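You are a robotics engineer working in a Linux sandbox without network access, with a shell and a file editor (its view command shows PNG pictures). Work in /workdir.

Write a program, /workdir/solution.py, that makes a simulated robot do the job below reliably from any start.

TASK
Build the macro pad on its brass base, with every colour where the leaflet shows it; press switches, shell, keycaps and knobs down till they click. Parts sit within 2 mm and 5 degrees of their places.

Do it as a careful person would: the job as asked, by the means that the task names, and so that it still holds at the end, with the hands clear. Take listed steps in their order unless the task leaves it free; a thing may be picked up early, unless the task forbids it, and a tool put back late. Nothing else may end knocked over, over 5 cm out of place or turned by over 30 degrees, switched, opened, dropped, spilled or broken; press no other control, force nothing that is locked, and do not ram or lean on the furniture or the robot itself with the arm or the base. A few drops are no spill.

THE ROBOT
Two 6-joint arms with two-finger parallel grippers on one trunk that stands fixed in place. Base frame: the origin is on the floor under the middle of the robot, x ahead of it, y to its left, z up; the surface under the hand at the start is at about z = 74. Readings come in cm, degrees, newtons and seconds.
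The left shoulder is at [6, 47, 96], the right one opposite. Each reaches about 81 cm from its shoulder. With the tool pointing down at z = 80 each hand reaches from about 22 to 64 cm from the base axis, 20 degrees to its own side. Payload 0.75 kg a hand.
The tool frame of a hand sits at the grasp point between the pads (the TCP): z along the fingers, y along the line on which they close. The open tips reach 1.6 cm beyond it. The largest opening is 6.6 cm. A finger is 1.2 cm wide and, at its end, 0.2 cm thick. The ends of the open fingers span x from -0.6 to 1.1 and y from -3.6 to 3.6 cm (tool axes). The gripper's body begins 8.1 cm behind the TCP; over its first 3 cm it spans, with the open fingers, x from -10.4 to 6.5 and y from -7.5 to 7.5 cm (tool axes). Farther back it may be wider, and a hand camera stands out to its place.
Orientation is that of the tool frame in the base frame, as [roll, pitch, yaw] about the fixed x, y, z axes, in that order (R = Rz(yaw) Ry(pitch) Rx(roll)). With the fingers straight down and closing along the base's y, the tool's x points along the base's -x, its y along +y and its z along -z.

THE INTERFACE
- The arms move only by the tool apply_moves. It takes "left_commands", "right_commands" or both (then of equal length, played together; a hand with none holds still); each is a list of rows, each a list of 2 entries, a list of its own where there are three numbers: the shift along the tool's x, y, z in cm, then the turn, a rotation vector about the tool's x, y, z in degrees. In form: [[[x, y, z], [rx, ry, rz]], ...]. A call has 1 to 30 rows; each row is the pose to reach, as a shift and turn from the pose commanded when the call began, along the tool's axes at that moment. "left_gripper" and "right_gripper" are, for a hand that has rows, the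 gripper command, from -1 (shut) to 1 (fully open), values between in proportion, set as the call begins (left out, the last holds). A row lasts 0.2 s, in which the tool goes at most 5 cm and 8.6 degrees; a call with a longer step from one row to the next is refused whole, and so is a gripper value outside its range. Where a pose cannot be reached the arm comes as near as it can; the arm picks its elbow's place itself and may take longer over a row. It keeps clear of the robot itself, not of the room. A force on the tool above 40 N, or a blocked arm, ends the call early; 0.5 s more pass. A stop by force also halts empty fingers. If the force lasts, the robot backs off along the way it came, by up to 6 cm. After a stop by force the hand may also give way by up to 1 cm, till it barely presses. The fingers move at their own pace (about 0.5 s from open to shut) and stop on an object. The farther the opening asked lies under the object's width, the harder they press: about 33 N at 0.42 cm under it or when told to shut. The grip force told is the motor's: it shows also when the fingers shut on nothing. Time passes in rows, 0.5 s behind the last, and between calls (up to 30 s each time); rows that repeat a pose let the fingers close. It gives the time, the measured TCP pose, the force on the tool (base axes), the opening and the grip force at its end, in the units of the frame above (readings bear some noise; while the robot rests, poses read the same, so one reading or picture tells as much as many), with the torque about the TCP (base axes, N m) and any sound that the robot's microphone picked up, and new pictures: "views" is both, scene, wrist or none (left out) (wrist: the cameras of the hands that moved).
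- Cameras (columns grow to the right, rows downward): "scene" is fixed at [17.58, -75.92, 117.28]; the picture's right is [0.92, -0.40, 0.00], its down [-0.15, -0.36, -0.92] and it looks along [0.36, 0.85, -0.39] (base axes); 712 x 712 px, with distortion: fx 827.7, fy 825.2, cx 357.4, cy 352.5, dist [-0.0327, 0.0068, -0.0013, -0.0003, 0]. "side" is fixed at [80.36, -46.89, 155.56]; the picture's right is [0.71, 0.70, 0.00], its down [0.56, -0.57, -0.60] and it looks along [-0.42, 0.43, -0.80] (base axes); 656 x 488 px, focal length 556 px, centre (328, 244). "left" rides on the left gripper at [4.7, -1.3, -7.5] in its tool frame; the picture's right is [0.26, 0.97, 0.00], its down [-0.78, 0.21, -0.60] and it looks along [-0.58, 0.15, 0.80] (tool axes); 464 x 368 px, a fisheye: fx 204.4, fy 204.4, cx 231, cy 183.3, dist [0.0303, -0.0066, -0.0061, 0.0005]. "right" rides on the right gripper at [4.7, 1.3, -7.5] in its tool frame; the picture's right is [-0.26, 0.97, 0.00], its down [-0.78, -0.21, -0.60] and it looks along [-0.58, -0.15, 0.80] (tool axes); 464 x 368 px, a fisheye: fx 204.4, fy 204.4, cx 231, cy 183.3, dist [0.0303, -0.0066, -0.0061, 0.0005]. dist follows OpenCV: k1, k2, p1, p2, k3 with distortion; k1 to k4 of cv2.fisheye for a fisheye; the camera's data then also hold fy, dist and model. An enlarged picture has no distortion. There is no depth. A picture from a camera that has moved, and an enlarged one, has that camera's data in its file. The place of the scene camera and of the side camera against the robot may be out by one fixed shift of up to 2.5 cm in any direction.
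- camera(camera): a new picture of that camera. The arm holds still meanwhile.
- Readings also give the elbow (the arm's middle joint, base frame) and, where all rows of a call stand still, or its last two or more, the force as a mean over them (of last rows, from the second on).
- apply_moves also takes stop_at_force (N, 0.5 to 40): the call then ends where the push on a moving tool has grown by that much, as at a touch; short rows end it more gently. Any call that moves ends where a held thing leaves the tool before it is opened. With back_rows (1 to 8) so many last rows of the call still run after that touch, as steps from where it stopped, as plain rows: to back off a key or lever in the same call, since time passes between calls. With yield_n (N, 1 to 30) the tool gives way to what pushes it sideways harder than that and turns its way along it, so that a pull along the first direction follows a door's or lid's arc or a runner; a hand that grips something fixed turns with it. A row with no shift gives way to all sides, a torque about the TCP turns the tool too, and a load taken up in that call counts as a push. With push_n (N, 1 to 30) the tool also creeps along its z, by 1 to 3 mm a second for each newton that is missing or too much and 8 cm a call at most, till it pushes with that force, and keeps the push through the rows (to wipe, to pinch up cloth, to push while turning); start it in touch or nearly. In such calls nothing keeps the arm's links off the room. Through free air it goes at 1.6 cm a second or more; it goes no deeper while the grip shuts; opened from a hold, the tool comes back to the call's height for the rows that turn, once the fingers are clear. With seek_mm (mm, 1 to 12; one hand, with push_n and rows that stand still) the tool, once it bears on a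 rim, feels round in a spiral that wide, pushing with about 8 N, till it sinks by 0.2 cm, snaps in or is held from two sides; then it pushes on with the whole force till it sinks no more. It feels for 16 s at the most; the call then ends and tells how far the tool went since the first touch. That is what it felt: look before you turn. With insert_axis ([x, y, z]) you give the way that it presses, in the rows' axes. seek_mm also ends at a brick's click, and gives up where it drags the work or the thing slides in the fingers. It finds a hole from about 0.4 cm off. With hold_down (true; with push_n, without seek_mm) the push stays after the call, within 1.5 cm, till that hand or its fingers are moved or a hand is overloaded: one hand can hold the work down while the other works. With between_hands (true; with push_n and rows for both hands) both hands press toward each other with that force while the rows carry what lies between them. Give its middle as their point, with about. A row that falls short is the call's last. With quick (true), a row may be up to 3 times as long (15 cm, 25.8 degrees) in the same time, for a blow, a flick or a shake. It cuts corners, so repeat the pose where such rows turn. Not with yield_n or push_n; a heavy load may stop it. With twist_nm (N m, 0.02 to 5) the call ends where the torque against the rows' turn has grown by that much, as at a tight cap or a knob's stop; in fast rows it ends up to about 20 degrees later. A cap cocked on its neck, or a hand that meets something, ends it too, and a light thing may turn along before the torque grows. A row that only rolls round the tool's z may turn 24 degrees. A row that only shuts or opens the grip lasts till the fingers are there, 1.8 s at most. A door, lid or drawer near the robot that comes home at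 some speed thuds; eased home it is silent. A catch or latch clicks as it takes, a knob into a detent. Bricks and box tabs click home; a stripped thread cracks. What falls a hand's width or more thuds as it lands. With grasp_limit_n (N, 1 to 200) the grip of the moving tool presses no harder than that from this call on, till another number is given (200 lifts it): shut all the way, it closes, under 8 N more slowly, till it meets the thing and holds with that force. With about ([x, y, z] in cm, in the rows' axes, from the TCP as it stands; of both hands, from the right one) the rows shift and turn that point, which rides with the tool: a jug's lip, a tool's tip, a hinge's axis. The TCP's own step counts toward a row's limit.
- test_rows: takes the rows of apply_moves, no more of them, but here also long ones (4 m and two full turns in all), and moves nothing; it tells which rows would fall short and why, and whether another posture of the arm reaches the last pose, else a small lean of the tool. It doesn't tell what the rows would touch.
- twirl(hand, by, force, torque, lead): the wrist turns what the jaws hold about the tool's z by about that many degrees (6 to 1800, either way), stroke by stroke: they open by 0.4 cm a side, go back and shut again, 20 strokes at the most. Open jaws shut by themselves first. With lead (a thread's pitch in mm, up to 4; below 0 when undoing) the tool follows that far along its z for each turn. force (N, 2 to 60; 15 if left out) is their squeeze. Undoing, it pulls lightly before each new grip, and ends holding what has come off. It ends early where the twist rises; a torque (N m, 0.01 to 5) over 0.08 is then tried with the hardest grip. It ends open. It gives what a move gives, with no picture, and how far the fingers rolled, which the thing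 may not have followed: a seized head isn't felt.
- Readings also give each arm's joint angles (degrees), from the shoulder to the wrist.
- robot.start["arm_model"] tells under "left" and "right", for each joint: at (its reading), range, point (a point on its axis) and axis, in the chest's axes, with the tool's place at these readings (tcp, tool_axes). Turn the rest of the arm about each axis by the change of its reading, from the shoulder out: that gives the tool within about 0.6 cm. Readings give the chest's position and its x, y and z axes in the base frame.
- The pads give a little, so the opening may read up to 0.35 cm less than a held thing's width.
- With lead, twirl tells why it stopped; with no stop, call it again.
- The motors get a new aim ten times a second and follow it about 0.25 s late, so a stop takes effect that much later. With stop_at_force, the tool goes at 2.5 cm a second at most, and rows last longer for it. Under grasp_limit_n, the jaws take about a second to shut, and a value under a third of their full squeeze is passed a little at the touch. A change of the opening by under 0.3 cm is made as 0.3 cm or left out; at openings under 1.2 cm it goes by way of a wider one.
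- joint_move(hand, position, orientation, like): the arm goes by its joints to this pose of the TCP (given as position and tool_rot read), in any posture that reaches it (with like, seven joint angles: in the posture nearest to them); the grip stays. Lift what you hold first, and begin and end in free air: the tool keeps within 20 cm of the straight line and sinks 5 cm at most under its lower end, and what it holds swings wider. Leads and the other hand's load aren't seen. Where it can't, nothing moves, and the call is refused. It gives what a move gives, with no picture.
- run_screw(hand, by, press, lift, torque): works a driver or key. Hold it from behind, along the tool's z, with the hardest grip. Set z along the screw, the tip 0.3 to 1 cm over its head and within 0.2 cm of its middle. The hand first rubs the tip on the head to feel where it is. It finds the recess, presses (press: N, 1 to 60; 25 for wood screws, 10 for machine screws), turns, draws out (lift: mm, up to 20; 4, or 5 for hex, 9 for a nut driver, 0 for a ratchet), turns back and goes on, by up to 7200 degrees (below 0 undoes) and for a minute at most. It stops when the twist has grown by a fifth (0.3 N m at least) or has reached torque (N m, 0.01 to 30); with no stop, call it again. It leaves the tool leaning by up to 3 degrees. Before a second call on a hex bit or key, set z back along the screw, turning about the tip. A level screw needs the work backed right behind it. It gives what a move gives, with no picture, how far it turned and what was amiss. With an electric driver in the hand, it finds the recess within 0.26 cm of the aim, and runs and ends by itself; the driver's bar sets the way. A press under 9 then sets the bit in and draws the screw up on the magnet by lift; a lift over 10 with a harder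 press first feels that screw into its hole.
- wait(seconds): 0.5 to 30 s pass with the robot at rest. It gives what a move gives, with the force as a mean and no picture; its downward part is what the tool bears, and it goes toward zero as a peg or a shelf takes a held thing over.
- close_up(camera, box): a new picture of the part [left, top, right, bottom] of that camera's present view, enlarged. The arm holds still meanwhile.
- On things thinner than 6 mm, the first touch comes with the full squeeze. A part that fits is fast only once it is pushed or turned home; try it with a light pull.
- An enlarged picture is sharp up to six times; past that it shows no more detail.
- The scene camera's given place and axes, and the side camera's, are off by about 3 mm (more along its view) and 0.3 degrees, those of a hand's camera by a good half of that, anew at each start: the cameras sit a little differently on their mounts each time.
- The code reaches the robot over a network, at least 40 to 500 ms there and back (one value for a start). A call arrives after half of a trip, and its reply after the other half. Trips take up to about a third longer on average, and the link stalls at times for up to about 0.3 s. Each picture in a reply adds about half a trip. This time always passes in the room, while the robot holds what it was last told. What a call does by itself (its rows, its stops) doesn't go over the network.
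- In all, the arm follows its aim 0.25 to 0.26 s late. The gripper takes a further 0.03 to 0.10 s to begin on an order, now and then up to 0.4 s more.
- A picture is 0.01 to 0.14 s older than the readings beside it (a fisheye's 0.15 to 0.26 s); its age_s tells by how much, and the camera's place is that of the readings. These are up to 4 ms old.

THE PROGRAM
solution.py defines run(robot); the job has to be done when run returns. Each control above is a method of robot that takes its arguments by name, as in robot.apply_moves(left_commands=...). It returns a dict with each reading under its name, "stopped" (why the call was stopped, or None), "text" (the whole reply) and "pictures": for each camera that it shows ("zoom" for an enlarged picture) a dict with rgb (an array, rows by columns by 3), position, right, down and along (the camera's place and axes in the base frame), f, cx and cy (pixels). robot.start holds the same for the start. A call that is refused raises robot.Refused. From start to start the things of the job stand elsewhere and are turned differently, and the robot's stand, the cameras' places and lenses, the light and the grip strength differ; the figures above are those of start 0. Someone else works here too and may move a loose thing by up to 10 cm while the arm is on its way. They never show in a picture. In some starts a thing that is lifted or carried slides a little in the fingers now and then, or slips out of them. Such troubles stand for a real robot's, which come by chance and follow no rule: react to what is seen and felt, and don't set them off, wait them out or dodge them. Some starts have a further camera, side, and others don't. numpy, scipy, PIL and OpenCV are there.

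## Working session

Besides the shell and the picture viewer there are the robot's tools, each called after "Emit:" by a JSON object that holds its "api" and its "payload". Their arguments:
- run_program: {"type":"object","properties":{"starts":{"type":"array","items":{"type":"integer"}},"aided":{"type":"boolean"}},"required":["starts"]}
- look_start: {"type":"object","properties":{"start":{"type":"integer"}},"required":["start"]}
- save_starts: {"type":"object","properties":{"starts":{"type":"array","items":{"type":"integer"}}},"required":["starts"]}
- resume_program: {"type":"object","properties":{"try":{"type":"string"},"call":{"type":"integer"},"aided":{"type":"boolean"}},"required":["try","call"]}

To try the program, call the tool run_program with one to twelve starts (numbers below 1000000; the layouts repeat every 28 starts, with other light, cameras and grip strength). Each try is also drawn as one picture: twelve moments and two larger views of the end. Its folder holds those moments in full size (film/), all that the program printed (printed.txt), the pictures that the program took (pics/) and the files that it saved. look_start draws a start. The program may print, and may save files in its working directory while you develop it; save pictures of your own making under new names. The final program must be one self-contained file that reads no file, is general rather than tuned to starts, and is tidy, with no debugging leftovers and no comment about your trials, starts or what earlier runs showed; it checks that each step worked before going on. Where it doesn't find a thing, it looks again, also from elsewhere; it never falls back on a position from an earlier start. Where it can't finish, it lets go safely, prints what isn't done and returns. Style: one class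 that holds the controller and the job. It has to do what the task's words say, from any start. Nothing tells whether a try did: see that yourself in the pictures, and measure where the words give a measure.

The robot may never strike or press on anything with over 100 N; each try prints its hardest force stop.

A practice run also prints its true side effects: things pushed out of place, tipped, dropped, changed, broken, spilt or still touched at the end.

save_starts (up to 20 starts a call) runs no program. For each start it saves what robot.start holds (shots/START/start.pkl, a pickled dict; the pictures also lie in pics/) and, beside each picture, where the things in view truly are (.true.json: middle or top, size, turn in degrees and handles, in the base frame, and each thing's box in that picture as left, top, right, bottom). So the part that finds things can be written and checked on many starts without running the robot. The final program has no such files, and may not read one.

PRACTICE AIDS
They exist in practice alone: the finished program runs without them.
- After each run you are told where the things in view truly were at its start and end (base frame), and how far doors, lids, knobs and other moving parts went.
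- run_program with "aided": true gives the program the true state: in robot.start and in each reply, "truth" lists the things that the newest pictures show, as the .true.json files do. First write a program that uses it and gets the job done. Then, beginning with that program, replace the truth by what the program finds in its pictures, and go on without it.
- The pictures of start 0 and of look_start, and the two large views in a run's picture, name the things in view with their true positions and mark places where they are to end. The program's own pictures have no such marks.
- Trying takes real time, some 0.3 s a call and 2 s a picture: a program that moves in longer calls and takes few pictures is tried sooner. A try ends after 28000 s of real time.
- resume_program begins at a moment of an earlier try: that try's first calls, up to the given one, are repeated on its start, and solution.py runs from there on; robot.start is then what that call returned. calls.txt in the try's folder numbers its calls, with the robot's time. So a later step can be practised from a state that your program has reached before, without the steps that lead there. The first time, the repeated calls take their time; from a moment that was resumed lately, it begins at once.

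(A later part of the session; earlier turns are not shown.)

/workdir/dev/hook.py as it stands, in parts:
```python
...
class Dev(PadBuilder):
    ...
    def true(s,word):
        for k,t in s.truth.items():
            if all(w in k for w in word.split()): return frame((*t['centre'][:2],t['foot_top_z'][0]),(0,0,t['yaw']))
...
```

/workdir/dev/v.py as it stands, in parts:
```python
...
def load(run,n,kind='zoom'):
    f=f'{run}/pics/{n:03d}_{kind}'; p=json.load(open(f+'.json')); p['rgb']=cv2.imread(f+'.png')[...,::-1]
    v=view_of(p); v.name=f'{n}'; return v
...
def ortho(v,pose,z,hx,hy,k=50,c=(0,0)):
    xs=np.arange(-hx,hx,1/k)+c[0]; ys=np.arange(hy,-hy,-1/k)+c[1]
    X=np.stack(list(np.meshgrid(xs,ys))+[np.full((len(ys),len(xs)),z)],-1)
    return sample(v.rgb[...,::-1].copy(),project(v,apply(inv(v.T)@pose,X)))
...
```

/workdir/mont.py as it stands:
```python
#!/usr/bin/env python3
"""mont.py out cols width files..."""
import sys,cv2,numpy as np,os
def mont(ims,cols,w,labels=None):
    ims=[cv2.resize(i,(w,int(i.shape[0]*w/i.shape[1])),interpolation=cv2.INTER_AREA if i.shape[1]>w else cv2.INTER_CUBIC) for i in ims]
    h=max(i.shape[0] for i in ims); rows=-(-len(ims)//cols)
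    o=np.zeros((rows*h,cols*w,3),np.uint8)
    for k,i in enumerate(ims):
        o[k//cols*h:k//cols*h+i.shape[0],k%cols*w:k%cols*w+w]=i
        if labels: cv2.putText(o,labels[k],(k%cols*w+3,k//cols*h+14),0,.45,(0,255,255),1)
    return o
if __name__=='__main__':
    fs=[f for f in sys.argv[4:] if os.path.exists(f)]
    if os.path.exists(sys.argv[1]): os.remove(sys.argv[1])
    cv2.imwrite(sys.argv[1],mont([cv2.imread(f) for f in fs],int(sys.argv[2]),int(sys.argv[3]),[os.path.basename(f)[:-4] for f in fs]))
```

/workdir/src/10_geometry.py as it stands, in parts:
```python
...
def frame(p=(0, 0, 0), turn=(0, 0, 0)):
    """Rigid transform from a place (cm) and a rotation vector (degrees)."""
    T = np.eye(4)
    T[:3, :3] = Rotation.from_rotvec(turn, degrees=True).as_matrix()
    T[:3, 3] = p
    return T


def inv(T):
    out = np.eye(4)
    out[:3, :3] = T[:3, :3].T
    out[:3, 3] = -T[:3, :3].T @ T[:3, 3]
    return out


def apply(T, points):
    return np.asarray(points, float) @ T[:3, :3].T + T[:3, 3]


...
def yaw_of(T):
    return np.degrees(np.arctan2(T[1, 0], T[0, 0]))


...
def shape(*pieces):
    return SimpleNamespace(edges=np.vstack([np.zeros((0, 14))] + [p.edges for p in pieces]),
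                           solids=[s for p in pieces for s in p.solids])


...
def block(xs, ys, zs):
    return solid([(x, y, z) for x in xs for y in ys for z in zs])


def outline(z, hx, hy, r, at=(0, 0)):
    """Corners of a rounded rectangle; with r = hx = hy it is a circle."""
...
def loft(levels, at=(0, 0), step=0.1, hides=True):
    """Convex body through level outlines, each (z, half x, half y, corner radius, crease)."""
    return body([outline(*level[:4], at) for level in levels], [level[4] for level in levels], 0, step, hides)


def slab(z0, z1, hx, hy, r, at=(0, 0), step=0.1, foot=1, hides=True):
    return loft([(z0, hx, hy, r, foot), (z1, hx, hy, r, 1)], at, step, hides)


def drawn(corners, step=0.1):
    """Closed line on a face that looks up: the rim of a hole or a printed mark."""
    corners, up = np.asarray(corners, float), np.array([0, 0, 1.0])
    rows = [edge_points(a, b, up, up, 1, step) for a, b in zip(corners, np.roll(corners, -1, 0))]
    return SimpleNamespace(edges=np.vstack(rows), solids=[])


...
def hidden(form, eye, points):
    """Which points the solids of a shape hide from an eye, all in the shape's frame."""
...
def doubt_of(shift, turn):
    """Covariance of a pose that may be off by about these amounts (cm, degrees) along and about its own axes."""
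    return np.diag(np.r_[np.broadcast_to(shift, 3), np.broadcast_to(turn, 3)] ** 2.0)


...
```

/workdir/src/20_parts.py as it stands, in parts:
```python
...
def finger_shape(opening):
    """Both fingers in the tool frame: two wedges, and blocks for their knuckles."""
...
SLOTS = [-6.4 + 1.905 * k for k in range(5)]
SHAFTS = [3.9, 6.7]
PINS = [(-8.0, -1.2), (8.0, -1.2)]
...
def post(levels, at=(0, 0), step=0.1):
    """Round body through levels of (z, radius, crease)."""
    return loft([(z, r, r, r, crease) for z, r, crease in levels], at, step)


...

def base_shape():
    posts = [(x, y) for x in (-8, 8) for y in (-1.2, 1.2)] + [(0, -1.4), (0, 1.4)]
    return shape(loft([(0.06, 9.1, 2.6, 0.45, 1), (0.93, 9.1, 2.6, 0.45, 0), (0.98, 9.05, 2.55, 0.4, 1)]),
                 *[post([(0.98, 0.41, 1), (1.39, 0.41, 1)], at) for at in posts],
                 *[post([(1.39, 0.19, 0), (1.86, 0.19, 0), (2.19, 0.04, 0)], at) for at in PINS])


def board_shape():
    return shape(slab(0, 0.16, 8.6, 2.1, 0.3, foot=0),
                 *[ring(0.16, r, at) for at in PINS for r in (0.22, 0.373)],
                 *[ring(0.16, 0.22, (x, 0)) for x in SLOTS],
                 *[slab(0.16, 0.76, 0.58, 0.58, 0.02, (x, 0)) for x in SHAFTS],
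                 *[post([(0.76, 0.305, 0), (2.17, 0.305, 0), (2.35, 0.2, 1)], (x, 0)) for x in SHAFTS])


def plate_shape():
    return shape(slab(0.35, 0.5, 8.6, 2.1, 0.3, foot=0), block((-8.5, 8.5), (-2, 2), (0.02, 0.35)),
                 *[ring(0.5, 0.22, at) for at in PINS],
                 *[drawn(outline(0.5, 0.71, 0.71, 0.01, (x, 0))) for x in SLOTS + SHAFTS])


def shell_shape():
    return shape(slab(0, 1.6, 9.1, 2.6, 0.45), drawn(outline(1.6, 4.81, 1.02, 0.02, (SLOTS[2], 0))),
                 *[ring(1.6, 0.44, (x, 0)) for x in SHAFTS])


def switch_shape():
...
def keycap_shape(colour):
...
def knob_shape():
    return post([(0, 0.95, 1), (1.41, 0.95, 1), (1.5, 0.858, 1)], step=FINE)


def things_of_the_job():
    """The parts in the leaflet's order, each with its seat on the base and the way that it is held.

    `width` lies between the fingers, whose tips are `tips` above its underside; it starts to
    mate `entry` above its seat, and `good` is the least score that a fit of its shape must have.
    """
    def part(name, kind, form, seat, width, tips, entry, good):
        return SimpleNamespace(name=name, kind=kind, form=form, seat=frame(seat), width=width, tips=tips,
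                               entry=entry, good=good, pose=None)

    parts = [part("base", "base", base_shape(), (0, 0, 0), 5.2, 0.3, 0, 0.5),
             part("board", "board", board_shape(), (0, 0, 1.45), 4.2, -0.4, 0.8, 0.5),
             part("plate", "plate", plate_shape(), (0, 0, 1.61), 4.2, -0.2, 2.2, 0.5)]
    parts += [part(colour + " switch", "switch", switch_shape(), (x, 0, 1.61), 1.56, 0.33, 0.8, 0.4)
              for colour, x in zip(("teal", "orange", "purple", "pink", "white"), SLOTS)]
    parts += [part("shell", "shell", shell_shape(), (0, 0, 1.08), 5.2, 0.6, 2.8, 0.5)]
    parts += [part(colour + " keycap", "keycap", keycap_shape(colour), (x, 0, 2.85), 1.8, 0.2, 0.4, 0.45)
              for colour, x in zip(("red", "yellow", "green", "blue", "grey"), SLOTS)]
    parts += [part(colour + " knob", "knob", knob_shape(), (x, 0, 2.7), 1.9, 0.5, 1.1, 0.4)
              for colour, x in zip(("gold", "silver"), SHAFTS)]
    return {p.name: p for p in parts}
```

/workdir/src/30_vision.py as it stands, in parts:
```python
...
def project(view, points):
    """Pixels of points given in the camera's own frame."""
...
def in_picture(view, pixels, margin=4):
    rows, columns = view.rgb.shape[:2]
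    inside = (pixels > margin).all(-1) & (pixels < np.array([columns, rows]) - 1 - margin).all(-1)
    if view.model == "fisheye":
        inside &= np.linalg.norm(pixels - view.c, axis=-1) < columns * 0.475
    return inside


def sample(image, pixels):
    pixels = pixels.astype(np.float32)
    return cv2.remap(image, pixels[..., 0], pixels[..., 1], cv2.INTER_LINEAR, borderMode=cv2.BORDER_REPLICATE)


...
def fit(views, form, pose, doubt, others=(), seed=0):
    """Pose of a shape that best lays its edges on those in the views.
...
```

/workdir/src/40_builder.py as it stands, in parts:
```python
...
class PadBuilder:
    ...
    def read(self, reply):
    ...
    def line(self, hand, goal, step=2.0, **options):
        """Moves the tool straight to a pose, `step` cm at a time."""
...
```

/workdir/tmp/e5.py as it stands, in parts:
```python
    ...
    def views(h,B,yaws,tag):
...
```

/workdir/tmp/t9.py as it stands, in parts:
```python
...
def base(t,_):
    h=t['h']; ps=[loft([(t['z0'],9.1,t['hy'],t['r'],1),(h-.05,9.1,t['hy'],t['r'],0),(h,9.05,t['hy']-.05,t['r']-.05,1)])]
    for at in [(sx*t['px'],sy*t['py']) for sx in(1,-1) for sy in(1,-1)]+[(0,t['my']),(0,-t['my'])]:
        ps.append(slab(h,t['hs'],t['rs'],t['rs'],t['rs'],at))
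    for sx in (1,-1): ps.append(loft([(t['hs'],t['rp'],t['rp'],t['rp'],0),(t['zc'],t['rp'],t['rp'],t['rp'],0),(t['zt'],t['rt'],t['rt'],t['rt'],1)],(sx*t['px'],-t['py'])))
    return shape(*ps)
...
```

View /workdir/tmp/a.png

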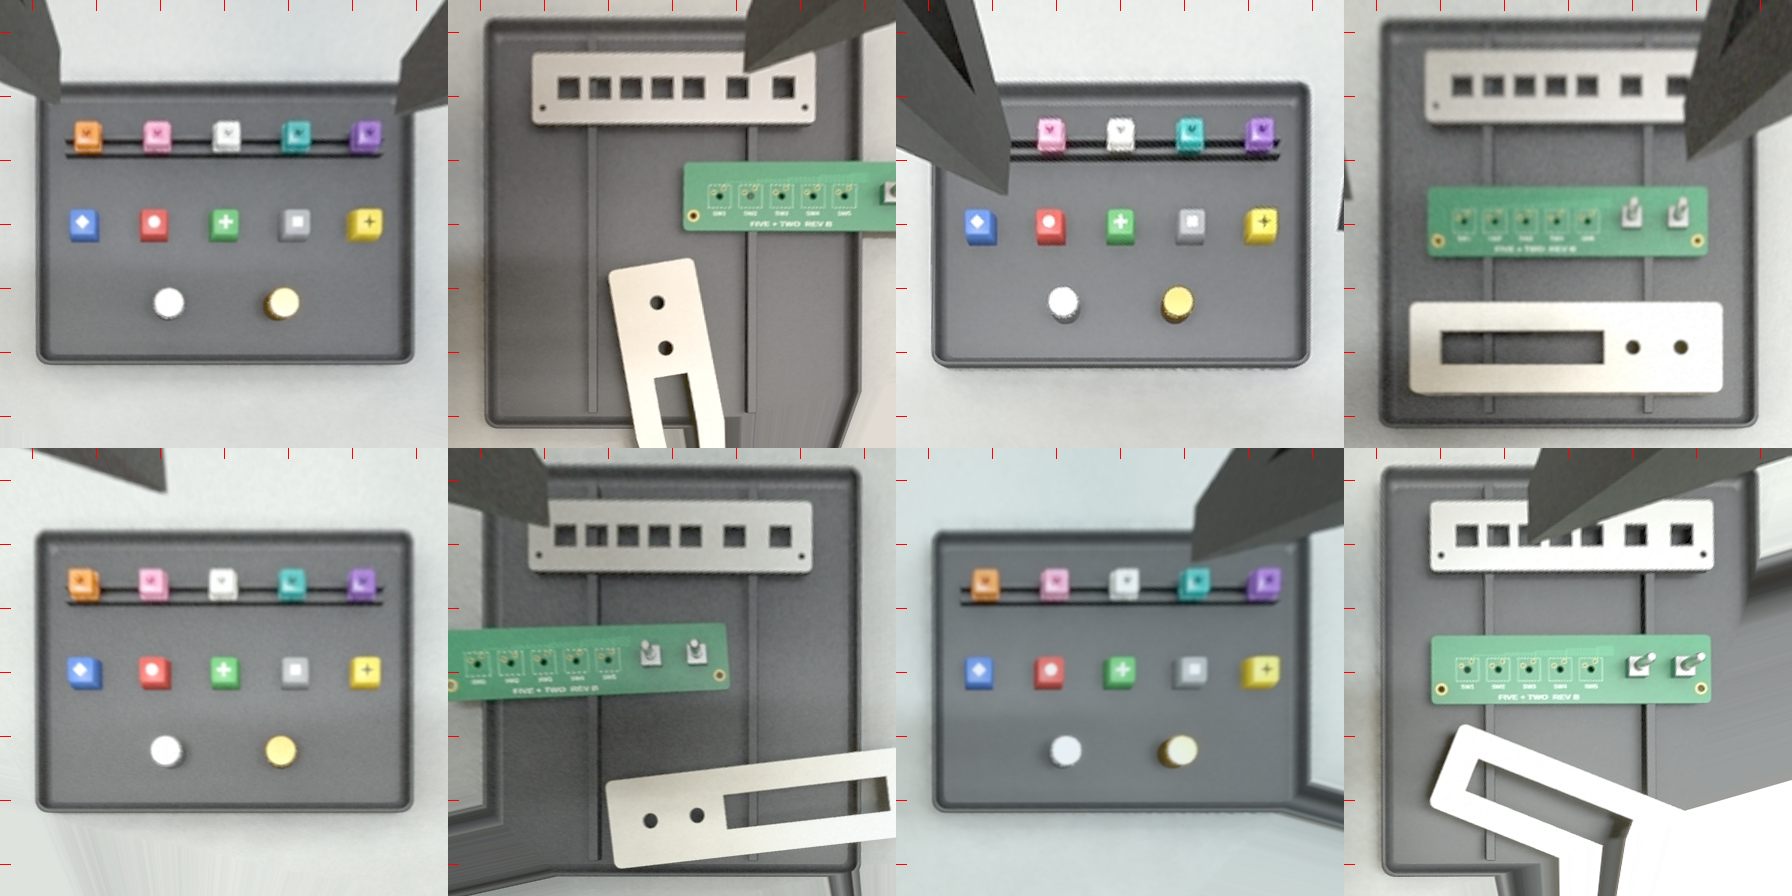

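```bash
cd /workdir && cat > tmp/m5.py <<'E'
import json,glob,pickle
import numpy as np
seen={}
for f in glob.glob('shots/*/pics/*.true.json')+glob.glob('runs/*/pics/*.true.json'):
    t=json.load(open(f)); t=t if isinstance(t,list) else t.get('things',[])
    for x in t:
        if 'pad' not in x['name'] and 'tray' not in x['name']: seen.setdefault(x['name'],(f,x))
for k,v in seen.items(): print(k,v)
E
python3 tmp/m5.py | cut -c1-500; cat tmp/lay.py; python3 tmp/lay.py
```

```text
import json,glob,numpy as np
for s in range(28):
    T={}
    for f in glob.glob(f'shots/{s}/pics/*.true.json'):
        for t in json.load(open(f))['things']: T[t['name']]=t
    out=f'{s:2d}'
    for w in ('base','board','plate','shell','tray'):
        t=[v for k,v in T.items() if w in k]
        if not t: out+=f' | {w} ?'; continue
        t=t[0]; c=t['centre']; sh=(6,-47) if w=='tray' else (6,47)
        out+=f" | {w[:2]} {c[0]:.0f},{c[1]:.0f} y{t['yaw']:.0f}"+(f" t{t['tilt']} z{t['foot_top_z'][0]}" if w in('board','shell') else '')+f" r{np.hypot(c[0]-sh[0],c[1]-sh[1]):.0f}"
    print(out)
 0 | base ? | bo 55,26 y-90 t0 z75.2 r53 | pl 63,26 y-90 r61 | sh 43,29 y95 t3 z75.2 r41 | tr 51,-27 y-90 r49
 1 | ba 49,0 y-90 r64 | bo 57,17 y-91 t2 z75.1 r59 | pl 63,26 y-90 r61 | sh 43,26 y10 t6 z74.4 r43 | tray ?
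 2 | ba 49,10 y-90 r57 | bo 56,26 y-86 t2 z75.1 r54 | pl 63,36 y-90 r58 | sh 42,37 y-66 t2 z75.2 r38 | tray ?
 3 | base ? | bo 55,26 y-90 t0 z75.2 r53 | pl 63,26 y-90 r61 | sh 47,26 y-90 t0 z75.2 r46 | tr 51,-28 y-94 r49
 4 | base ? | bo 55,26 y-90 t0 z75.2 r53 | pl 63,26 y-90 r61 | sh 47,26 y-90 t0 z75.2 r46 | tr 51,-28 y-89 r49
 5 | ba 54,5 y-90 r64 | bo 60,32 y-90 t0 z75.2 r56 | pl 68,32 y-90 r64 | sh 52,32 y-90 t0 z75.2 r48 | tray ?
 6 | ba 54,5 y-90 r64 | bo 60,34 y-78 t0 z75.2 r56 | pl 68,32 y-90 r64 | sh 52,32 y-90 t0 z75.2 r48 | tray ?
 7 | ba 49,10 y-90 r57 | bo 56,42 y-86 t6 z74.4 r50 | pl 63,36 y-90 r58 | sh 46,31 y97 t2 z75.0 r44 | tray ?
 8 | base ? | bo 55,26 y-90 t0 z75.2 r53 | pl 63,26 y-90 r61 | sh 44,20 y-117 t2 z75.0 r47 | tr 51,-27 y-92 r50
 9 | base ? | bo 55,42 y-90 t0 z75.2 r49 | pl 63,42 y-90 r57 | sh 45,42 y-101 t2 z75.2 r40 | tr 52,-12 y-90 r58
10 | ba 49,-5 y-90 r67 | bo 55,22 y-90 t0 z75.2 r55 | pl 63,22 y-90 r63 | sh 46,21 y-112 t1 z75.2 r47 | tray ?
11 | ba 49,15 y-90 r54 | bo 55,39 y-82 t1 z75.2 r50 | pl 63,42 y-91 r57 | sh 47,42 y-91 t0 z75.2 r41 | tray ?
12 | ba 49,15 y-90 r54 | bo 55,42 y-90 t0 z75.2 r49 | pl 63,42 y-90 r57 | sh 47,39 y91 t0 z75.2 r42 | tray ?
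13 | ba 49,-5 y-90 r67 | bo 55,22 y-90 t0 z75.2 r55 | pl 63,22 y-90 r63 | sh 47,22 y-90 t0 z75.2 r48 | tray ?
14 | base ? | bo 60,26 y-90 t0 z75.2 r58 | pl 68,26 y-90 r65 | sh 52,26 y-90 t0 z75.2 r50 | tr 55,-28 y-92 r53
15 | ba 49,10 y-90 r57 | bo 55,36 y-90 t0 z75.2 r50 | pl 63,36 y-90 r58 | sh 47,36 y-90 t0 z75.2 r42 | tray ?
16 | ba 54,5 y-90 r64 | bo 60,32 y-90 t0 z75.2 r56 | pl 68,32 y-90 r64 | sh 52,32 y-90 t0 z75.2 r48 | tray ?
17 | ba 54,5 y-90 r64 | bo 60,32 y-90 t0 z75.2 r56 | pl 68,32 y-90 r64 | sh 52,32 y-90 t0 z75.2 r48 | tray ?
18 | ba 49,5 y-90 r60 | bo 55,32 y-90 t0 z75.2 r51 | pl 63,32 y-90 r59 | sh 42,28 y-51 t0 z75.4 r41 | tray ?
19 | base ? | bo 60,28 y-90 t0 z75.2 r57 | pl 68,28 y-90 r64 | sh 48,27 y-105 t2 z75.2 r46 | tr 56,-26 y-90 r55
20 | base ? | bo 55,32 y-90 t0 z75.2 r51 | pl 63,32 y-90 r59 | sh 46,27 y-69 t0 z75.4 r44 | tr 52,-22 y-90 r52
21 | ba 49,0 y-90 r64 | bo 55,26 y-90 t0 z75.2 r53 | pl 63,26 y-90 r61 | sh 47,26 y-90 t0 z75.2 r46 | tray ?
22 | ba 54,5 y-90 r64 | bo 60,33 y-91 t0 z75.2 r55 | pl 68,33 y-91 r63 | sh 52,33 y-91 t0 z75.2 r48 | tray ?
23 | ba 49,10 y-90 r57 | bo 55,36 y-90 t0 z75.2 r50 | pl 63,36 y-90 r58 | sh 46,31 y92 t2 z74.9 r43 | tray ?
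24 | ba 49,10 y-90 r57 | bo 50,46 y-179 t0 z75.4 r44 | pl 63,36 y-90 r58 | sh 44,33 y-92 t0 z75.4 r41 | tray ?
25 | ba 49,0 y-90 r64 | bo 56,28 y-101 t0 z75.2 r54 | pl 63,26 y-90 r61 | sh 48,22 y88 t5 z74.4 r49 | tray ?
26 | base ? | bo 57,26 y87 t2 z74.9 r55 | pl 63,22 y-90 r63 | sh 47,22 y-90 t0 z75.2 r48 | tr 51,-33 y-92 r47
27 | ba 54,5 y-90 r64 | bo 60,32 y-90 t0 z75.2 r56 | pl 68,32 y-90 r64 | sh 48,31 y122 t2 z75.2 r45 | tray ?
```

```bash
cd /workdir && cat > tmp/m6.py <<'E'
import sys; sys.path.insert(0,'dev')
from v import *
def tp(t): return frame((*t['centre'][:2],t['foot_top_z'][0]),(0,0,t['yaw']))
def tray(hx,hy): return shape(slab(0,1.4,hx,hy,.6,step=.3))
ims=[]
for s in (112,117,121,122):
    V,t=pickle.load(open(f'runs/030_start{s}/views.pkl','rb')); b=t['brass pad base']['centre']
    for k in (1,3):
        v=SimpleNamespace(**V[k]); v.slopes=None; P=tp(t['black key parts tray'])
        f=max((fit([v],tray(11.75,8.75),P,doubt_of((1.5,1.5,.5),2.5),[(finger_shape(v.opening),v.tool)],i) for i in range(4)),key=lambda f:f.score)
        v.T=P@inv(f.pose)@v.T
        im=ortho(v,frame((b[0]-10,b[1]-40,0)),75,30,30,7)
        for g in range(-30,31,10): cv2.line(im,(int((g+30)*7),0),(int((g+30)*7),420),(0,0,255)); cv2.line(im,(0,int((g+30)*7)),(420,int((g+30)*7)),(0,0,255))
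        ims.append(im); print(s,b,v.T[:3,3],f.score)
cv2.imwrite('tmp/a.png',mont(ims,4,420))
E
python3 tmp/m6.py
```

```text
112 [49.0, 0.0, 75.1] [ 41.36 -22.03 102.64] 0.9257385958291336
112 [49.0, 0.0, 75.1] [ 27.36 -24.23 104.31] 0.8603428051057764
117 [54.0, 5.0, 75.1] [ 43.38 -21.5  104.6 ] 0.8038267926157628
117 [54.0, 5.0, 75.1] [ 27.49 -24.5  105.47] 0.8559798574297127
121 [49.0, 15.0, 75.1] [ 41.53 -21.27 102.56] 0.8886442300205954
121 [49.0, 15.0, 75.1] [ 27.31 -24.05 103.17] 0.8314681876244003
122 [49.0, -5.0, 75.1] [ 41.69 -22.46 102.74] 0.919398925086934
122 [49.0, -5.0, 75.1] [ 27.64 -25.43 104.59] 0.874025327277698
```

View /workdir/tmp/a.png

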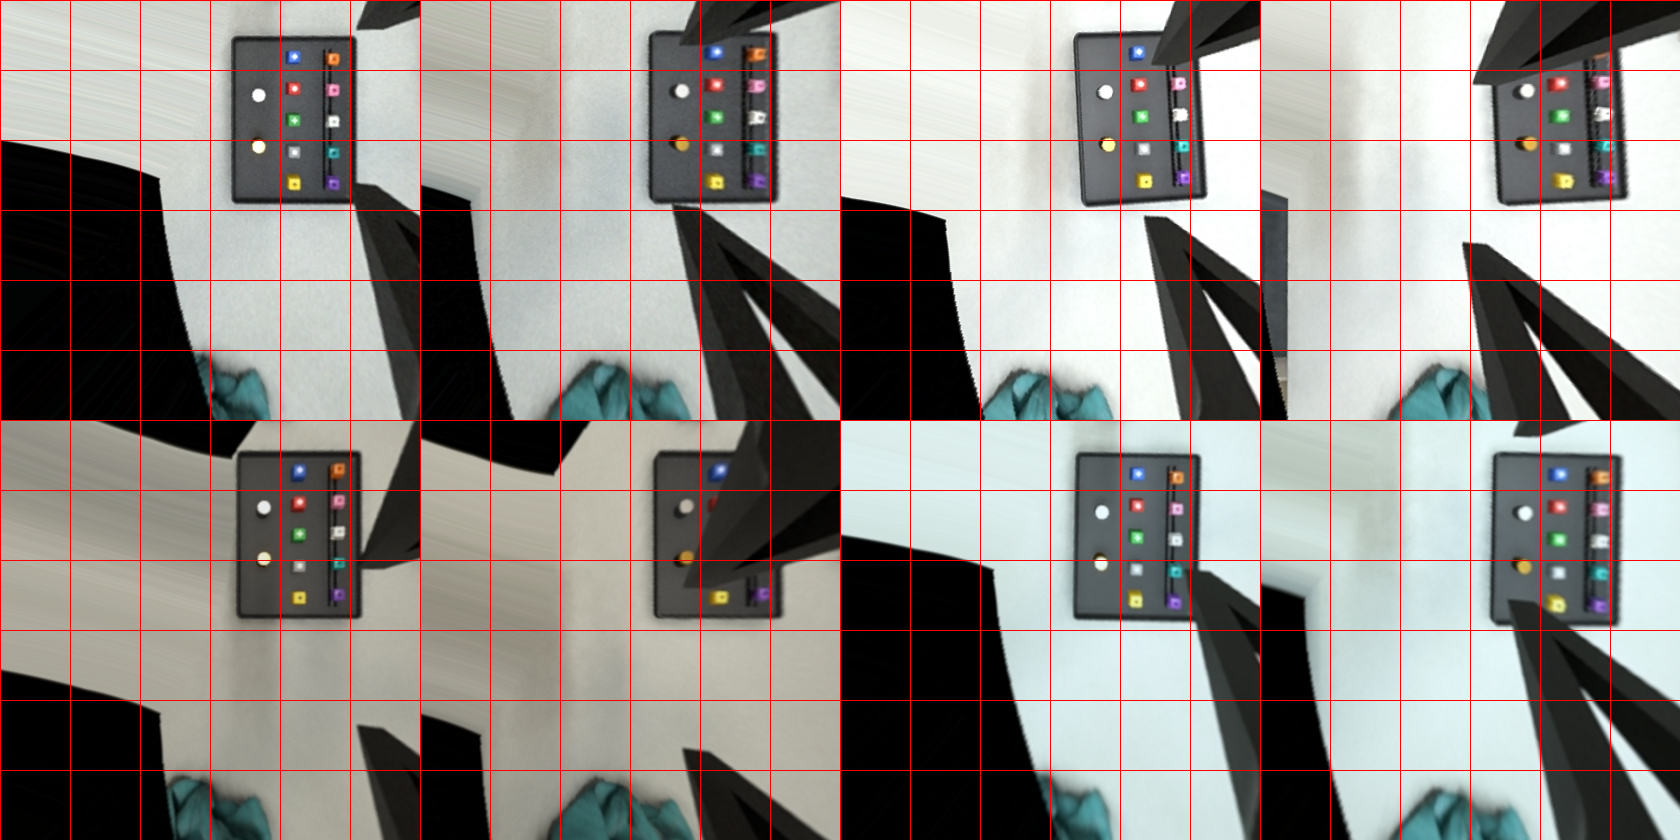

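```bash
cd /workdir
cat > tmp/m7.py <<'E'
import sys; sys.path.insert(0,'dev')
from v import *
def tp(t): return frame((*t['centre'][:2],t['foot_top_z'][0]),(0,0,t['yaw']))
def tray(hx,hy): return shape(slab(0,1.4,hx,hy,.6,step=.3))
def tone(rgb):
    l=np.log(rgb.astype(np.float32)+12); return np.stack([l[...,0]-l[...,1],l[...,2]-l[...,1],l.max(-1)],-1)
C={}; AL={}
for s in (112,113,114,117,119,121,122,126,136,138):
    V,t=pickle.load(open(f'runs/030_start{s}/views.pkl','rb'))
    for k in (0,1,3,4,5,7):
        v=SimpleNamespace(**V[k]); v.slopes=None; n,hy=(('black key parts tray',8.75) if k<4 else ('black case parts tray',12.75)); P=tp(t[n])
        fing=finger_shape(v.opening)
        f=max((fit([v],tray(11.75,hy),P,doubt_of((1.5,1.5,.5),2.5),[(fing,v.tool)],i) for i in range(3)),key=lambda f:f.score)
        if f.score<.6: continue
        D=P@inv(f.pose); AL[s,k]=D; v.T=D@v.T; v.tool=D@v.tool
        g=np.stack(np.meshgrid(np.arange(24,66,.5),np.arange(-22,22,.5)+v.p[1],[74]),-1).reshape(-1,3); px=project(v,apply(inv(v.T),g)); ok=in_picture(v,px)&~hidden(fing,apply(inv(v.tool),v.T[:3,3]),apply(inv(v.tool),g))
        tn=tone(sample(v.rgb,px[None][:,ok])[0]); w=np.r_[np.median(tn[:,:2],0),np.percentile(tn[:,2],75)]
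        C.setdefault('white',[]).append(w)
        for name,x in t.items():
            if 'size' not in x or (k<4)!=(x['centre'][1]<t['brass pad base']['centre'][1]) and 'base' not in name: continue
            hx,hy=np.array(x['size'][:2])/2*.75; z=x['foot_top_z'][0]+{'board':.16,'base':1,'switch':1.2,'tray':.4}.get(name.split()[-1],x['size'][2]*.9)
            g=np.stack(np.meshgrid(np.linspace(-hx,hx,15),np.linspace(-hy,hy,15),[z-x['foot_top_z'][0]]),-1).reshape(-1,3); g=apply(tp(x),g)
            px=project(v,apply(inv(v.T),g)); ok=in_picture(v,px)&~hidden(fing,apply(inv(v.tool),v.T[:3,3]),apply(inv(v.tool),g))
            if ok.mean()>.7: C.setdefault(name,[]).append(np.median(tone(sample(v.rgb,px[None][:,ok])[0]),0)-w)
for k,c in C.items():
    c=np.array(c); print(f'{k:24s}',len(c),np.median(c,0),c.min(0),c.max(0))
pickle.dump(AL,open('tmp/al.pkl','wb'))
E
python3 tmp/m7.py
```

```text
white                    58 [-0.02 -0.04  5.35] [-0.08 -0.08  4.79] [0.04 0.   5.58]
teal pad switch          26 [-0.83  0.01 -0.31] [-0.98 -0.01 -0.66] [-0.7   0.02 -0.19]
purple pad switch        25 [ 0.37  0.68 -0.21] [ 0.2  0.5 -0.7] [ 0.41  0.73 -0.15]
pink pad switch          24 [0.43 0.21 0.03] [ 0.28  0.16 -0.35] [0.5  0.25 0.16]
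white pad switch         26 [0.02 0.   0.04] [-0.01 -0.01 -0.18] [0.04 0.02 0.18]
red pad keycap           25 [ 0.68 -0.01  0.04] [ 0.4  -0.04 -0.13] [0.87 0.   0.19]
yellow pad keycap        29 [ 0.09 -0.79  0.12] [ 0.03 -1.2  -0.18] [ 0.19 -0.51  0.23]
green pad keycap         27 [-0.47 -0.4  -0.08] [-0.62 -0.52 -0.27] [-0.24 -0.24  0.03]
blue pad keycap          25 [-0.24  0.46  0.04] [-0.32  0.13 -1.08] [-0.01  0.57  0.11]
grey pad keycap          28 [ 0.    0.03 -0.11] [-0.01  0.02 -0.52] [ 0.02  0.04 -0.05]
gold pad knob            30 [ 0.2  -0.62 -0.04] [-0.01 -0.7  -1.02] [ 0.24 -0.05  0.3 ]
silver pad knob          30 [0.02 0.02 0.11] [-0.02 -0.01 -0.16] [0.05 0.07 0.3 ]
brass pad base           37 [ 0.24 -0.77 -0.16] [-0.02 -0.85 -0.59] [0.31 0.01 0.22]
black key parts tray     26 [-0.    0.03 -0.83] [-0.01  0.02 -0.86] [ 0.01  0.05 -0.72]
orange pad switch        23 [ 0.53 -0.59  0.03] [ 0.26 -0.75 -0.85] [ 0.59 -0.14  0.13]
green pad board          22 [-0.61 -0.3  -0.41] [-0.75 -0.37 -0.72] [-0.21 -0.13  0.07]
silver pad plate         23 [ 0.03 -0.03 -0.31] [ 0.02 -0.05 -0.52] [0.05 0.01 0.34]
black case parts tray    25 [ 0.   -0.01 -0.91] [-0.01 -0.03 -1.11] [ 0.02  0.02 -0.12]
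cream pad shell          23 [ 0.03 -0.03  0.14] [ 0.   -0.05 -0.19] [0.05 0.04 0.56]
```

```bash
cd /workdir && python3 - <<'E'
import re
s=open('src/20_parts.py').read()
a=s.index('def base_shape'); b=s.index('def board_shape')
s=s[:a]+'''def base_shape():
    posts = [(x, y) for x in (-8, 8) for y in (-1.2, 1.2)] + [(0, -1.4), (0, 1.4)]
    return shape(loft([(0.16, 9.1, 2.6, 0.45, 1), (1.04, 9.1, 2.6, 0.45, 0), (1.09, 9.05, 2.55, 0.4, 1)]),
                 *[post([(1.09, 0.41, 1), (1.5, 0.41, 1)], at) for at in posts],
                 *[post([(1.5, 0.19, 0), (1.97, 0.19, 0), (2.3, 0.04, 0)], at) for at in PINS])


'''+s[b:]
a=s.index('def things_of_the_job')
s=s[:a]+'''def tray_shape(hx, hy, rails):
    """A floor with a rim round it and rails on it, each rail given by its spans in x and y."""
    rims = [((s * hx, s * (hx - 0.3)), (-hy, hy)) for s in (1, -1)] + [((-hx, hx), (s * hy, s * (hy - 0.3))) for s in (1, -1)]
    return shape(slab(0, 1.4, hx, hy, 0.6, step=0.3, hides=False), block((-hx, hx), (-hy, hy), (0, 0.4)),
                 *[block(*rim, (0, 1.4)) for rim in rims], *[block(*rail, (0, 1.2)) for rail in rails])


# Each colour as the logarithms of red and blue over green, and of its brightness over the table's.
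TONES = {"teal": (-0.83, 0.01, -0.3), "orange": (0.53, -0.59, 0), "purple": (0.37, 0.68, -0.2), "pink": (0.43, 0.21, 0),
         "white": (0, 0, 0.05), "red": (0.68, 0, 0), "yellow": (0.09, -0.79, 0.1), "green": (-0.53, -0.35, -0.2),
         "blue": (-0.24, 0.46, 0), "grey": (0, 0.03, -0.2), "gold": (0.2, -0.62, -0.2), "silver": (0, 0, -0.1),
         "brass": (0.24, -0.77, -0.15), "cream": (0.03, -0.03, 0.15), "black": (0, 0, -0.9)}

# half: half its length and width; corner: their radius; face: height of the outline that shows from above;
# rest: how high above the table it usually lies; period: the turn after which it looks the same;
# good: the least score that a fit of its shape must have; tips: height of the fingertips when it is held;
# squeeze: the grip's force; seat: its height on the base; entry: how far above that it starts to mate.
KINDS = {name: dict(zip("half corner face rest period good tips squeeze seat entry".split(), row)) for name, *row in [
    ("base", (9.1, 2.6), 0.45, 1.0, 0.0, 360, 0.5, 0.45, 200, 0.0, 0.0),
    ("board", (8.6, 2.1), 0.3, 0.2, 1.2, 360, 0.55, -0.35, 200, 1.5, 0.8),
    ("plate", (8.6, 2.1), 0.3, 0.5, 1.2, 360, 0.6, -0.2, 200, 1.66, 2.2),
    ("switch", (0.78, 0.78), 0.1, 0.7, 1.2, 90, 0.38, 0.33, 15, 1.66, 0.8),
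    ("shell", (9.1, 2.6), 0.45, 1.5, 1.2, 360, 0.6, 0.6, 200, 1.1, 2.8),
    ("keycap", (0.9, 0.9), 0.1, 0.5, 0.4, 90, 0.5, 0.2, 20, 2.76, 0.45),
    ("knob", (0.95, 0.95), 0.95, 1.0, 0.4, 0, 0.42, 0.5, 200, 2.88, 1.0),
    ("key tray", (11.75, 8.75), 0.6, 1.2, 0.0, 180, 0.6, 0.7, 200, 0.0, 0.0),
    ("case tray", (11.75, 12.75), 0.6, 1.2, 0.0, 180, 0.6, 0.7, 200, 0.0, 0.0)]}


def things_of_the_job():
    """The base, the two trays, and then the parts in the leaflet's order, each at its place along the base."""
    switches = zip(("teal", "orange", "purple", "pink", "white"), SLOTS)
    keycaps = zip(("red", "yellow", "green", "blue", "grey"), SLOTS)
    rows = [("brass", "base", base_shape(), 0),
            ("black", "case tray", tray_shape(11.75, 12.75, [((x - 0.3, x + 0.3), (-11.8, 11.8)) for x in (-5, 5)]), 0),
            ("black", "key tray", tray_shape(11.75, 8.75, [((-9.9, 9.9), (4.4, 5.6))]), 0),
            ("green", "board", board_shape(), 0), ("silver", "plate", plate_shape(), 0),
            *[(colour, "switch", switch_shape(), x) for colour, x in switches], ("cream", "shell", shell_shape(), 0),
            *[(colour, "keycap", keycap_shape(colour), x) for colour, x in keycaps],
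            *[(colour, "knob", knob_shape(), x) for colour, x in zip(("gold", "silver"), SHAFTS)]]
    return [SimpleNamespace(name=f"{colour} {kind}", colour=colour, kind=kind, form=form, pose=None,
                            top=form.edges[:, 2].max(), place=frame((x, 0, KINDS[kind]["seat"])), **KINDS[kind])
            for colour, kind, form, x in rows]
'''
open('src/20_parts.py','w').write(s)
s=open('src/30_vision.py').read()
s=s.rstrip()+'''


def tone_of(rgb):
    light = np.log(rgb.astype(np.float32) + 12)
    return np.stack([light[..., 0] - light[..., 1], light[..., 2] - light[..., 1], light.max(-1)], -1)


def likeness(tone, colour):
    """How nearly tones, measured against the table's, match a colour (0 to 1)."""
    want = np.array(TONES[colour])
    hue = ((tone[..., :2] - want[:2]) ** 2).sum(-1) / (0.13 + 0.25 * np.hypot(*want[:2])) ** 2
    return np.exp(-0.5 * (hue + ((tone[..., 2] - want[2]) / 0.45) ** 2))


def shown(view, points, others):
    """Pixels of points in the room, and which of them the view shows."""
    pixels = project(view, apply(inv(view.T), points))
    seen = in_picture(view, pixels, 2)
    for form, pose in others:
        seen[seen] = ~hidden(form, apply(inv(pose), view.T[:3, 3]), apply(inv(pose), points[seen]))
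    return pixels, seen


def level_grid(middle, reach, cell):
    steps = np.arange(-int(reach / cell), int(reach / cell) + 1) * cell
    return np.stack(np.meshgrid(steps, steps, [0]), -1)[:, :, 0] + middle


def table_tone(view, middle, others):
    """Tone of the bare table round a point: most of what lies there is grey, and the table is the lighter part."""
    pixels, seen = shown(view, level_grid(middle, 22, 0.5), others)
    tone = tone_of(sample(view.rgb, pixels)[seen])
    return np.r_[np.median(tone[:, :2], 0), np.percentile(tone[:, 2], 75)]


def sightings(view, thing, middle, white, others, most=4):
    """The likeliest level poses of a thing round a point of the table, by its outline and colour."""
    size = np.hypot(*thing.half)
    cell = np.clip(size / 35, 0.13, 0.35)
    grid = level_grid(middle + (0, 0, thing.rest + thing.face), 18 + size, cell)
    pixels, seen = shown(view, grid, others)
    plan = sample(cv2.GaussianBlur(view.rgb.astype(np.float32), (0, 0), 0.3 + 2 * cell), pixels)
    seen = cv2.erode(seen.astype(np.float32), np.ones((5, 5)))
    gx, gy = (cv2.Sobel(np.sqrt(plan + 6), cv2.CV_32F, *d, ksize=3) / 8 for d in ((1, 0), (0, 1)))
    power = (gx ** 2 + gy ** 2).mean(2) + 0.25 ** 2
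    layers = [seen * layer for layer in ((gx ** 2 - gy ** 2).mean(2) / power, (2 * gx * gy).mean(2) / power,
                                         likeness(tone_of(plan) - white, thing.colour))]
    rim = drawn(outline(0, *thing.half, thing.corner), cell / 2).edges
    reach = int(size / cell) + 3
    best, yaws = np.zeros(seen.shape), np.zeros(seen.shape)
    for yaw in np.arange(0, min(max(thing.period, 1), 180), np.degrees(2 * cell / size)):
        turn = frame(turn=(0, 0, yaw))
        cells = np.round(apply(turn, rim[:, :3])[:, :2] / cell).astype(np.int32) + reach
        twice = 2 * (np.arctan2(rim[:, 4], rim[:, 3]) + np.radians(yaw + 90))
        masks = np.zeros((3, 2 * reach + 1, 2 * reach + 1), np.float32)
        np.add.at(masks[0], (cells[:, 1], cells[:, 0]), np.cos(twice) / len(rim))
        np.add.at(masks[1], (cells[:, 1], cells[:, 0]), np.sin(twice) / len(rim))
        cv2.fillConvexPoly(masks[2], cv2.convexHull(cells), 1)
        masks[2] /= masks[2].sum()
        across, aslant, colour = (cv2.filter2D(layer.astype(np.float32), -1, mask, borderType=cv2.BORDER_CONSTANT)
                                  for layer, mask in zip(layers, masks))
        score = cv2.GaussianBlur(across + aslant, (0, 0), 0.7) * colour
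        yaws[score > best] = yaw
        best = np.maximum(best, score)
    found = []
    while len(found) < most and best.max() > max([0.04] + [f.score / 2.5 for f in found]):
        k = np.unravel_index(best.argmax(), best.shape)
        found.append(SimpleNamespace(pose=frame(grid[k] - (0, 0, thing.face), (0, 0, yaws[k])), score=best[k]))
        best[np.linalg.norm(grid - grid[k], axis=2) < 1.5 * min(thing.half)] = 0
    return found
'''
open('src/30_vision.py','w').write(s)
E
cat > tmp/m8.py <<'E'
import sys; sys.path.insert(0,'dev')
from v import *
def tp(t): return frame((*t['centre'][:2],t['foot_top_z'][0]),(0,0,t['yaw']))
AL=pickle.load(open('tmp/al.pkl','rb')); TH=things_of_the_job(); R={}; tt={}
for s in (112,113,114,117,119,121,122,126,136,138):
    V,t=pickle.load(open(f'runs/030_start{s}/views.pkl','rb'))
    for k in (0,1,4,5):
        if (s,k) not in AL: continue
        v=SimpleNamespace(**V[k]); v.slopes=None; D=AL[s,k]; oth=[(finger_shape(v.opening),v.tool)]; mid=np.array([*v.p,74.]); w=table_tone(v,mid,oth)
        for th in TH:
            if (th.kind=='base')!=(k in(0,4)): continue
            if th.kind!='base' and (k==1)!=(th.kind in('switch','keycap','knob','key tray')): continue
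            x=[x for n,x in t.items() if all(q in n.split() for q in th.name.split())]
            if not x: continue
            P=inv(D)@tp(x[0]); t0=time.process_time(); f=sightings(v,th,mid,w,oth); tt[th.kind]=time.process_time()-t0
            d=[np.linalg.norm((c.pose[:3,3]-P[:3,3])[:2]) for c in f]; r=[i for i,e in enumerate(d) if e<(1 if th.half[0]<2 else 2)]
            vis=shown(v,apply(P,outline(th.face,*th.half,th.corner)),oth)[1].mean()
            per=min(th.period,180) or 1
            R.setdefault(th.name,[]).append(f'{r[0]}:{f[r[0]].score:.2f}/{d[r[0]]:.1f}/{abs((yaw_of(f[r[0]].pose)-yaw_of(P)+per/2)%per-per/2):.0f}' if r else f'X{s}v{vis:.1f}')
for k,r in R.items(): print(f'{k:15s}',' '.join(r))
print(tt)
E
python3 tmp/m8.py
```

```text
brass base      0:0.61/0.3/1 0:0.57/0.5/1 0:0.66/0.5/1 0:0.62/1.1/1 0:0.53/0.2/1 0:0.67/0.6/1 0:0.60/0.2/1 0:0.58/0.4/0 0:0.53/0.3/0 X121v1.0 0:0.49/0.8/2 0:0.42/0.3/0 0:0.60/0.7/3 0:0.60/0.3/1 0:0.61/0.8/2 0:0.61/0.8/0 0:0.58/0.7/2 0:0.56/0.1/2
black key tray  0:0.65/0.2/0 0:0.61/0.3/1 0:0.41/0.4/1 0:0.53/0.6/1 0:0.43/0.6/0 0:0.47/0.2/1 0:0.60/0.3/1 0:0.54/0.3/0 0:0.52/0.2/0 0:0.60/0.2/1
teal switch     0:0.50/0.3/1 0:0.49/0.1/3 0:0.41/0.3/7 0:0.54/0.6/5 0:0.49/0.4/2 0:0.51/0.1/1 0:0.39/0.7/0 0:0.50/0.8/1 0:0.47/0.0/3 0:0.55/0.1/1
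orange switch   0:0.51/0.2/1 0:0.56/0.1/3 0:0.46/0.4/7 X117v0.5 0:0.52/0.4/2 X121v1.0 0:0.49/0.3/0 0:0.48/0.2/1 0:0.50/0.5/3 0:0.52/0.2/1
purple switch   0:0.53/0.6/1 0:0.52/0.2/3 0:0.41/0.2/7 0:0.51/0.7/5 0:0.47/0.5/2 0:0.50/0.2/1 1:0.12/0.7/0 X126v0.5 0:0.51/0.1/3 X138v1.0
pink switch     0:0.62/0.1/1 0:0.60/0.1/3 0:0.57/0.4/7 0:0.43/0.6/5 0:0.58/0.4/2 0:0.63/0.1/1 0:0.53/0.3/0 0:0.62/0.2/1 0:0.58/0.4/3 0:0.65/0.1/1
white switch    0:0.65/0.1/1 0:0.66/0.2/3 0:0.58/0.5/2 1:0.59/0.5/5 0:0.65/0.5/2 0:0.66/0.1/1 0:0.64/0.5/0 0:0.67/0.4/1 0:0.64/0.3/3 0:0.68/0.1/1
red keycap      0:0.43/0.0/1 0:0.43/0.1/3 0:0.38/0.1/7 0:0.41/0.5/5 0:0.40/0.1/2 0:0.44/0.3/1 0:0.43/0.3/0 0:0.43/0.2/1 0:0.37/0.3/3 0:0.42/0.2/1
yellow keycap   0:0.56/0.6/1 0:0.49/0.1/3 0:0.48/0.1/7 0:0.54/0.4/5 0:0.53/0.2/2 0:0.61/0.1/1 X122v1.0 X126v1.0 0:0.56/0.1/3 X138v1.0
green keycap    0:0.42/0.1/1 0:0.42/0.0/3 0:0.36/0.1/7 0:0.45/0.5/5 0:0.41/0.2/2 0:0.42/0.2/1 0:0.49/0.5/0 0:0.44/0.4/1 0:0.38/0.2/3 0:0.41/0.2/1
blue keycap     0:0.46/0.1/1 0:0.49/0.0/3 0:0.42/0.0/7 0:0.42/0.6/5 0:0.46/0.2/2 3:0.06/0.2/1 0:0.51/0.2/0 0:0.46/0.1/1 0:0.40/0.4/3 0:0.46/0.2/1
grey keycap     1:0.59/0.3/1 1:0.55/0.2/3 1:0.45/0.1/1 0:0.66/0.4/5 1:0.51/0.0/2 1:0.60/0.2/1 1:0.66/0.8/0 0:0.60/0.7/1 1:0.50/0.1/3 1:0.58/0.2/1
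gold knob       X112v1.0 X113v1.0 0:0.48/0.1/0 1:0.40/0.5/0 0:0.56/0.0/0 X121v1.0 X122v1.0 0:0.53/0.4/0 1:0.36/0.2/0 0:0.52/0.2/0
silver knob     0:0.75/0.1/0 0:0.71/0.1/0 0:0.64/0.1/0 0:0.79/0.6/0 0:0.77/0.2/0 0:0.68/0.3/0 0:0.82/0.2/0 0:0.73/0.1/0 0:0.65/0.2/0 0:0.69/0.1/0
black case tray 0:0.22/0.8/0 0:0.21/0.8/0 0:0.32/0.7/2 0:0.36/0.2/1 0:0.26/0.3/1 0:0.27/1.1/89 0:0.18/0.7/1 0:0.33/0.2/0 0:0.32/0.2/1 0:0.16/0.5/2
green board     0:0.49/0.4/2 0:0.54/0.4/1 0:0.54/0.3/1 0:0.49/0.3/1 0:0.36/0.1/1 0:0.31/0.4/2 0:0.50/0.7/0 0:0.55/0.2/0 0:0.32/0.6/1 0:0.53/0.3/1
silver plate    0:0.58/0.6/2 0:0.47/0.7/0 0:0.50/0.5/0 0:0.52/0.3/1 0:0.53/0.4/0 0:0.43/0.7/2 X122v1.0 X126v0.5 0:0.54/0.6/0 0:0.42/0.5/1
cream shell     X112v0.5 X113v0.5 2:0.22/0.1/2 0:0.59/0.3/1 1:0.27/0.2/0 0:0.40/0.2/0 X122v0.5 0:0.65/0.2/0 3:0.23/0.6/2 2:0.22/0.3/1
{'base': 0.603727278000008, 'key tray': 0.7147969859999961, 'switch': 0.3485685599999897, 'keycap': 0.3672882950000087, 'knob': 0.18347447600000066, 'case tray': 0.8743694770000019, 'board': 0.7950548250000082, 'plate': 0.7900753199999997, 'shell': 0.7447322319999898}
```

```bash
cd /workdir && cat > tmp/m1.py <<'E'
import pickle,cv2,sys
sys.path.insert(0,'.')
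from mont import mont
ims=[]
for a in sys.argv[1:]:
    s,k=a.split(':'); v,t=pickle.load(open(f'runs/030_start{s}/views.pkl','rb'))
    ims+=[v[int(k)]['rgb'][:260,:,::-1]]
cv2.imwrite('tmp/a.png',mont(ims,3,464,sys.argv[1:]))
E
python3 tmp/m1.py 121:4 121:1 122:1 126:1 138:1 122:5
```

```text
(no output)
```

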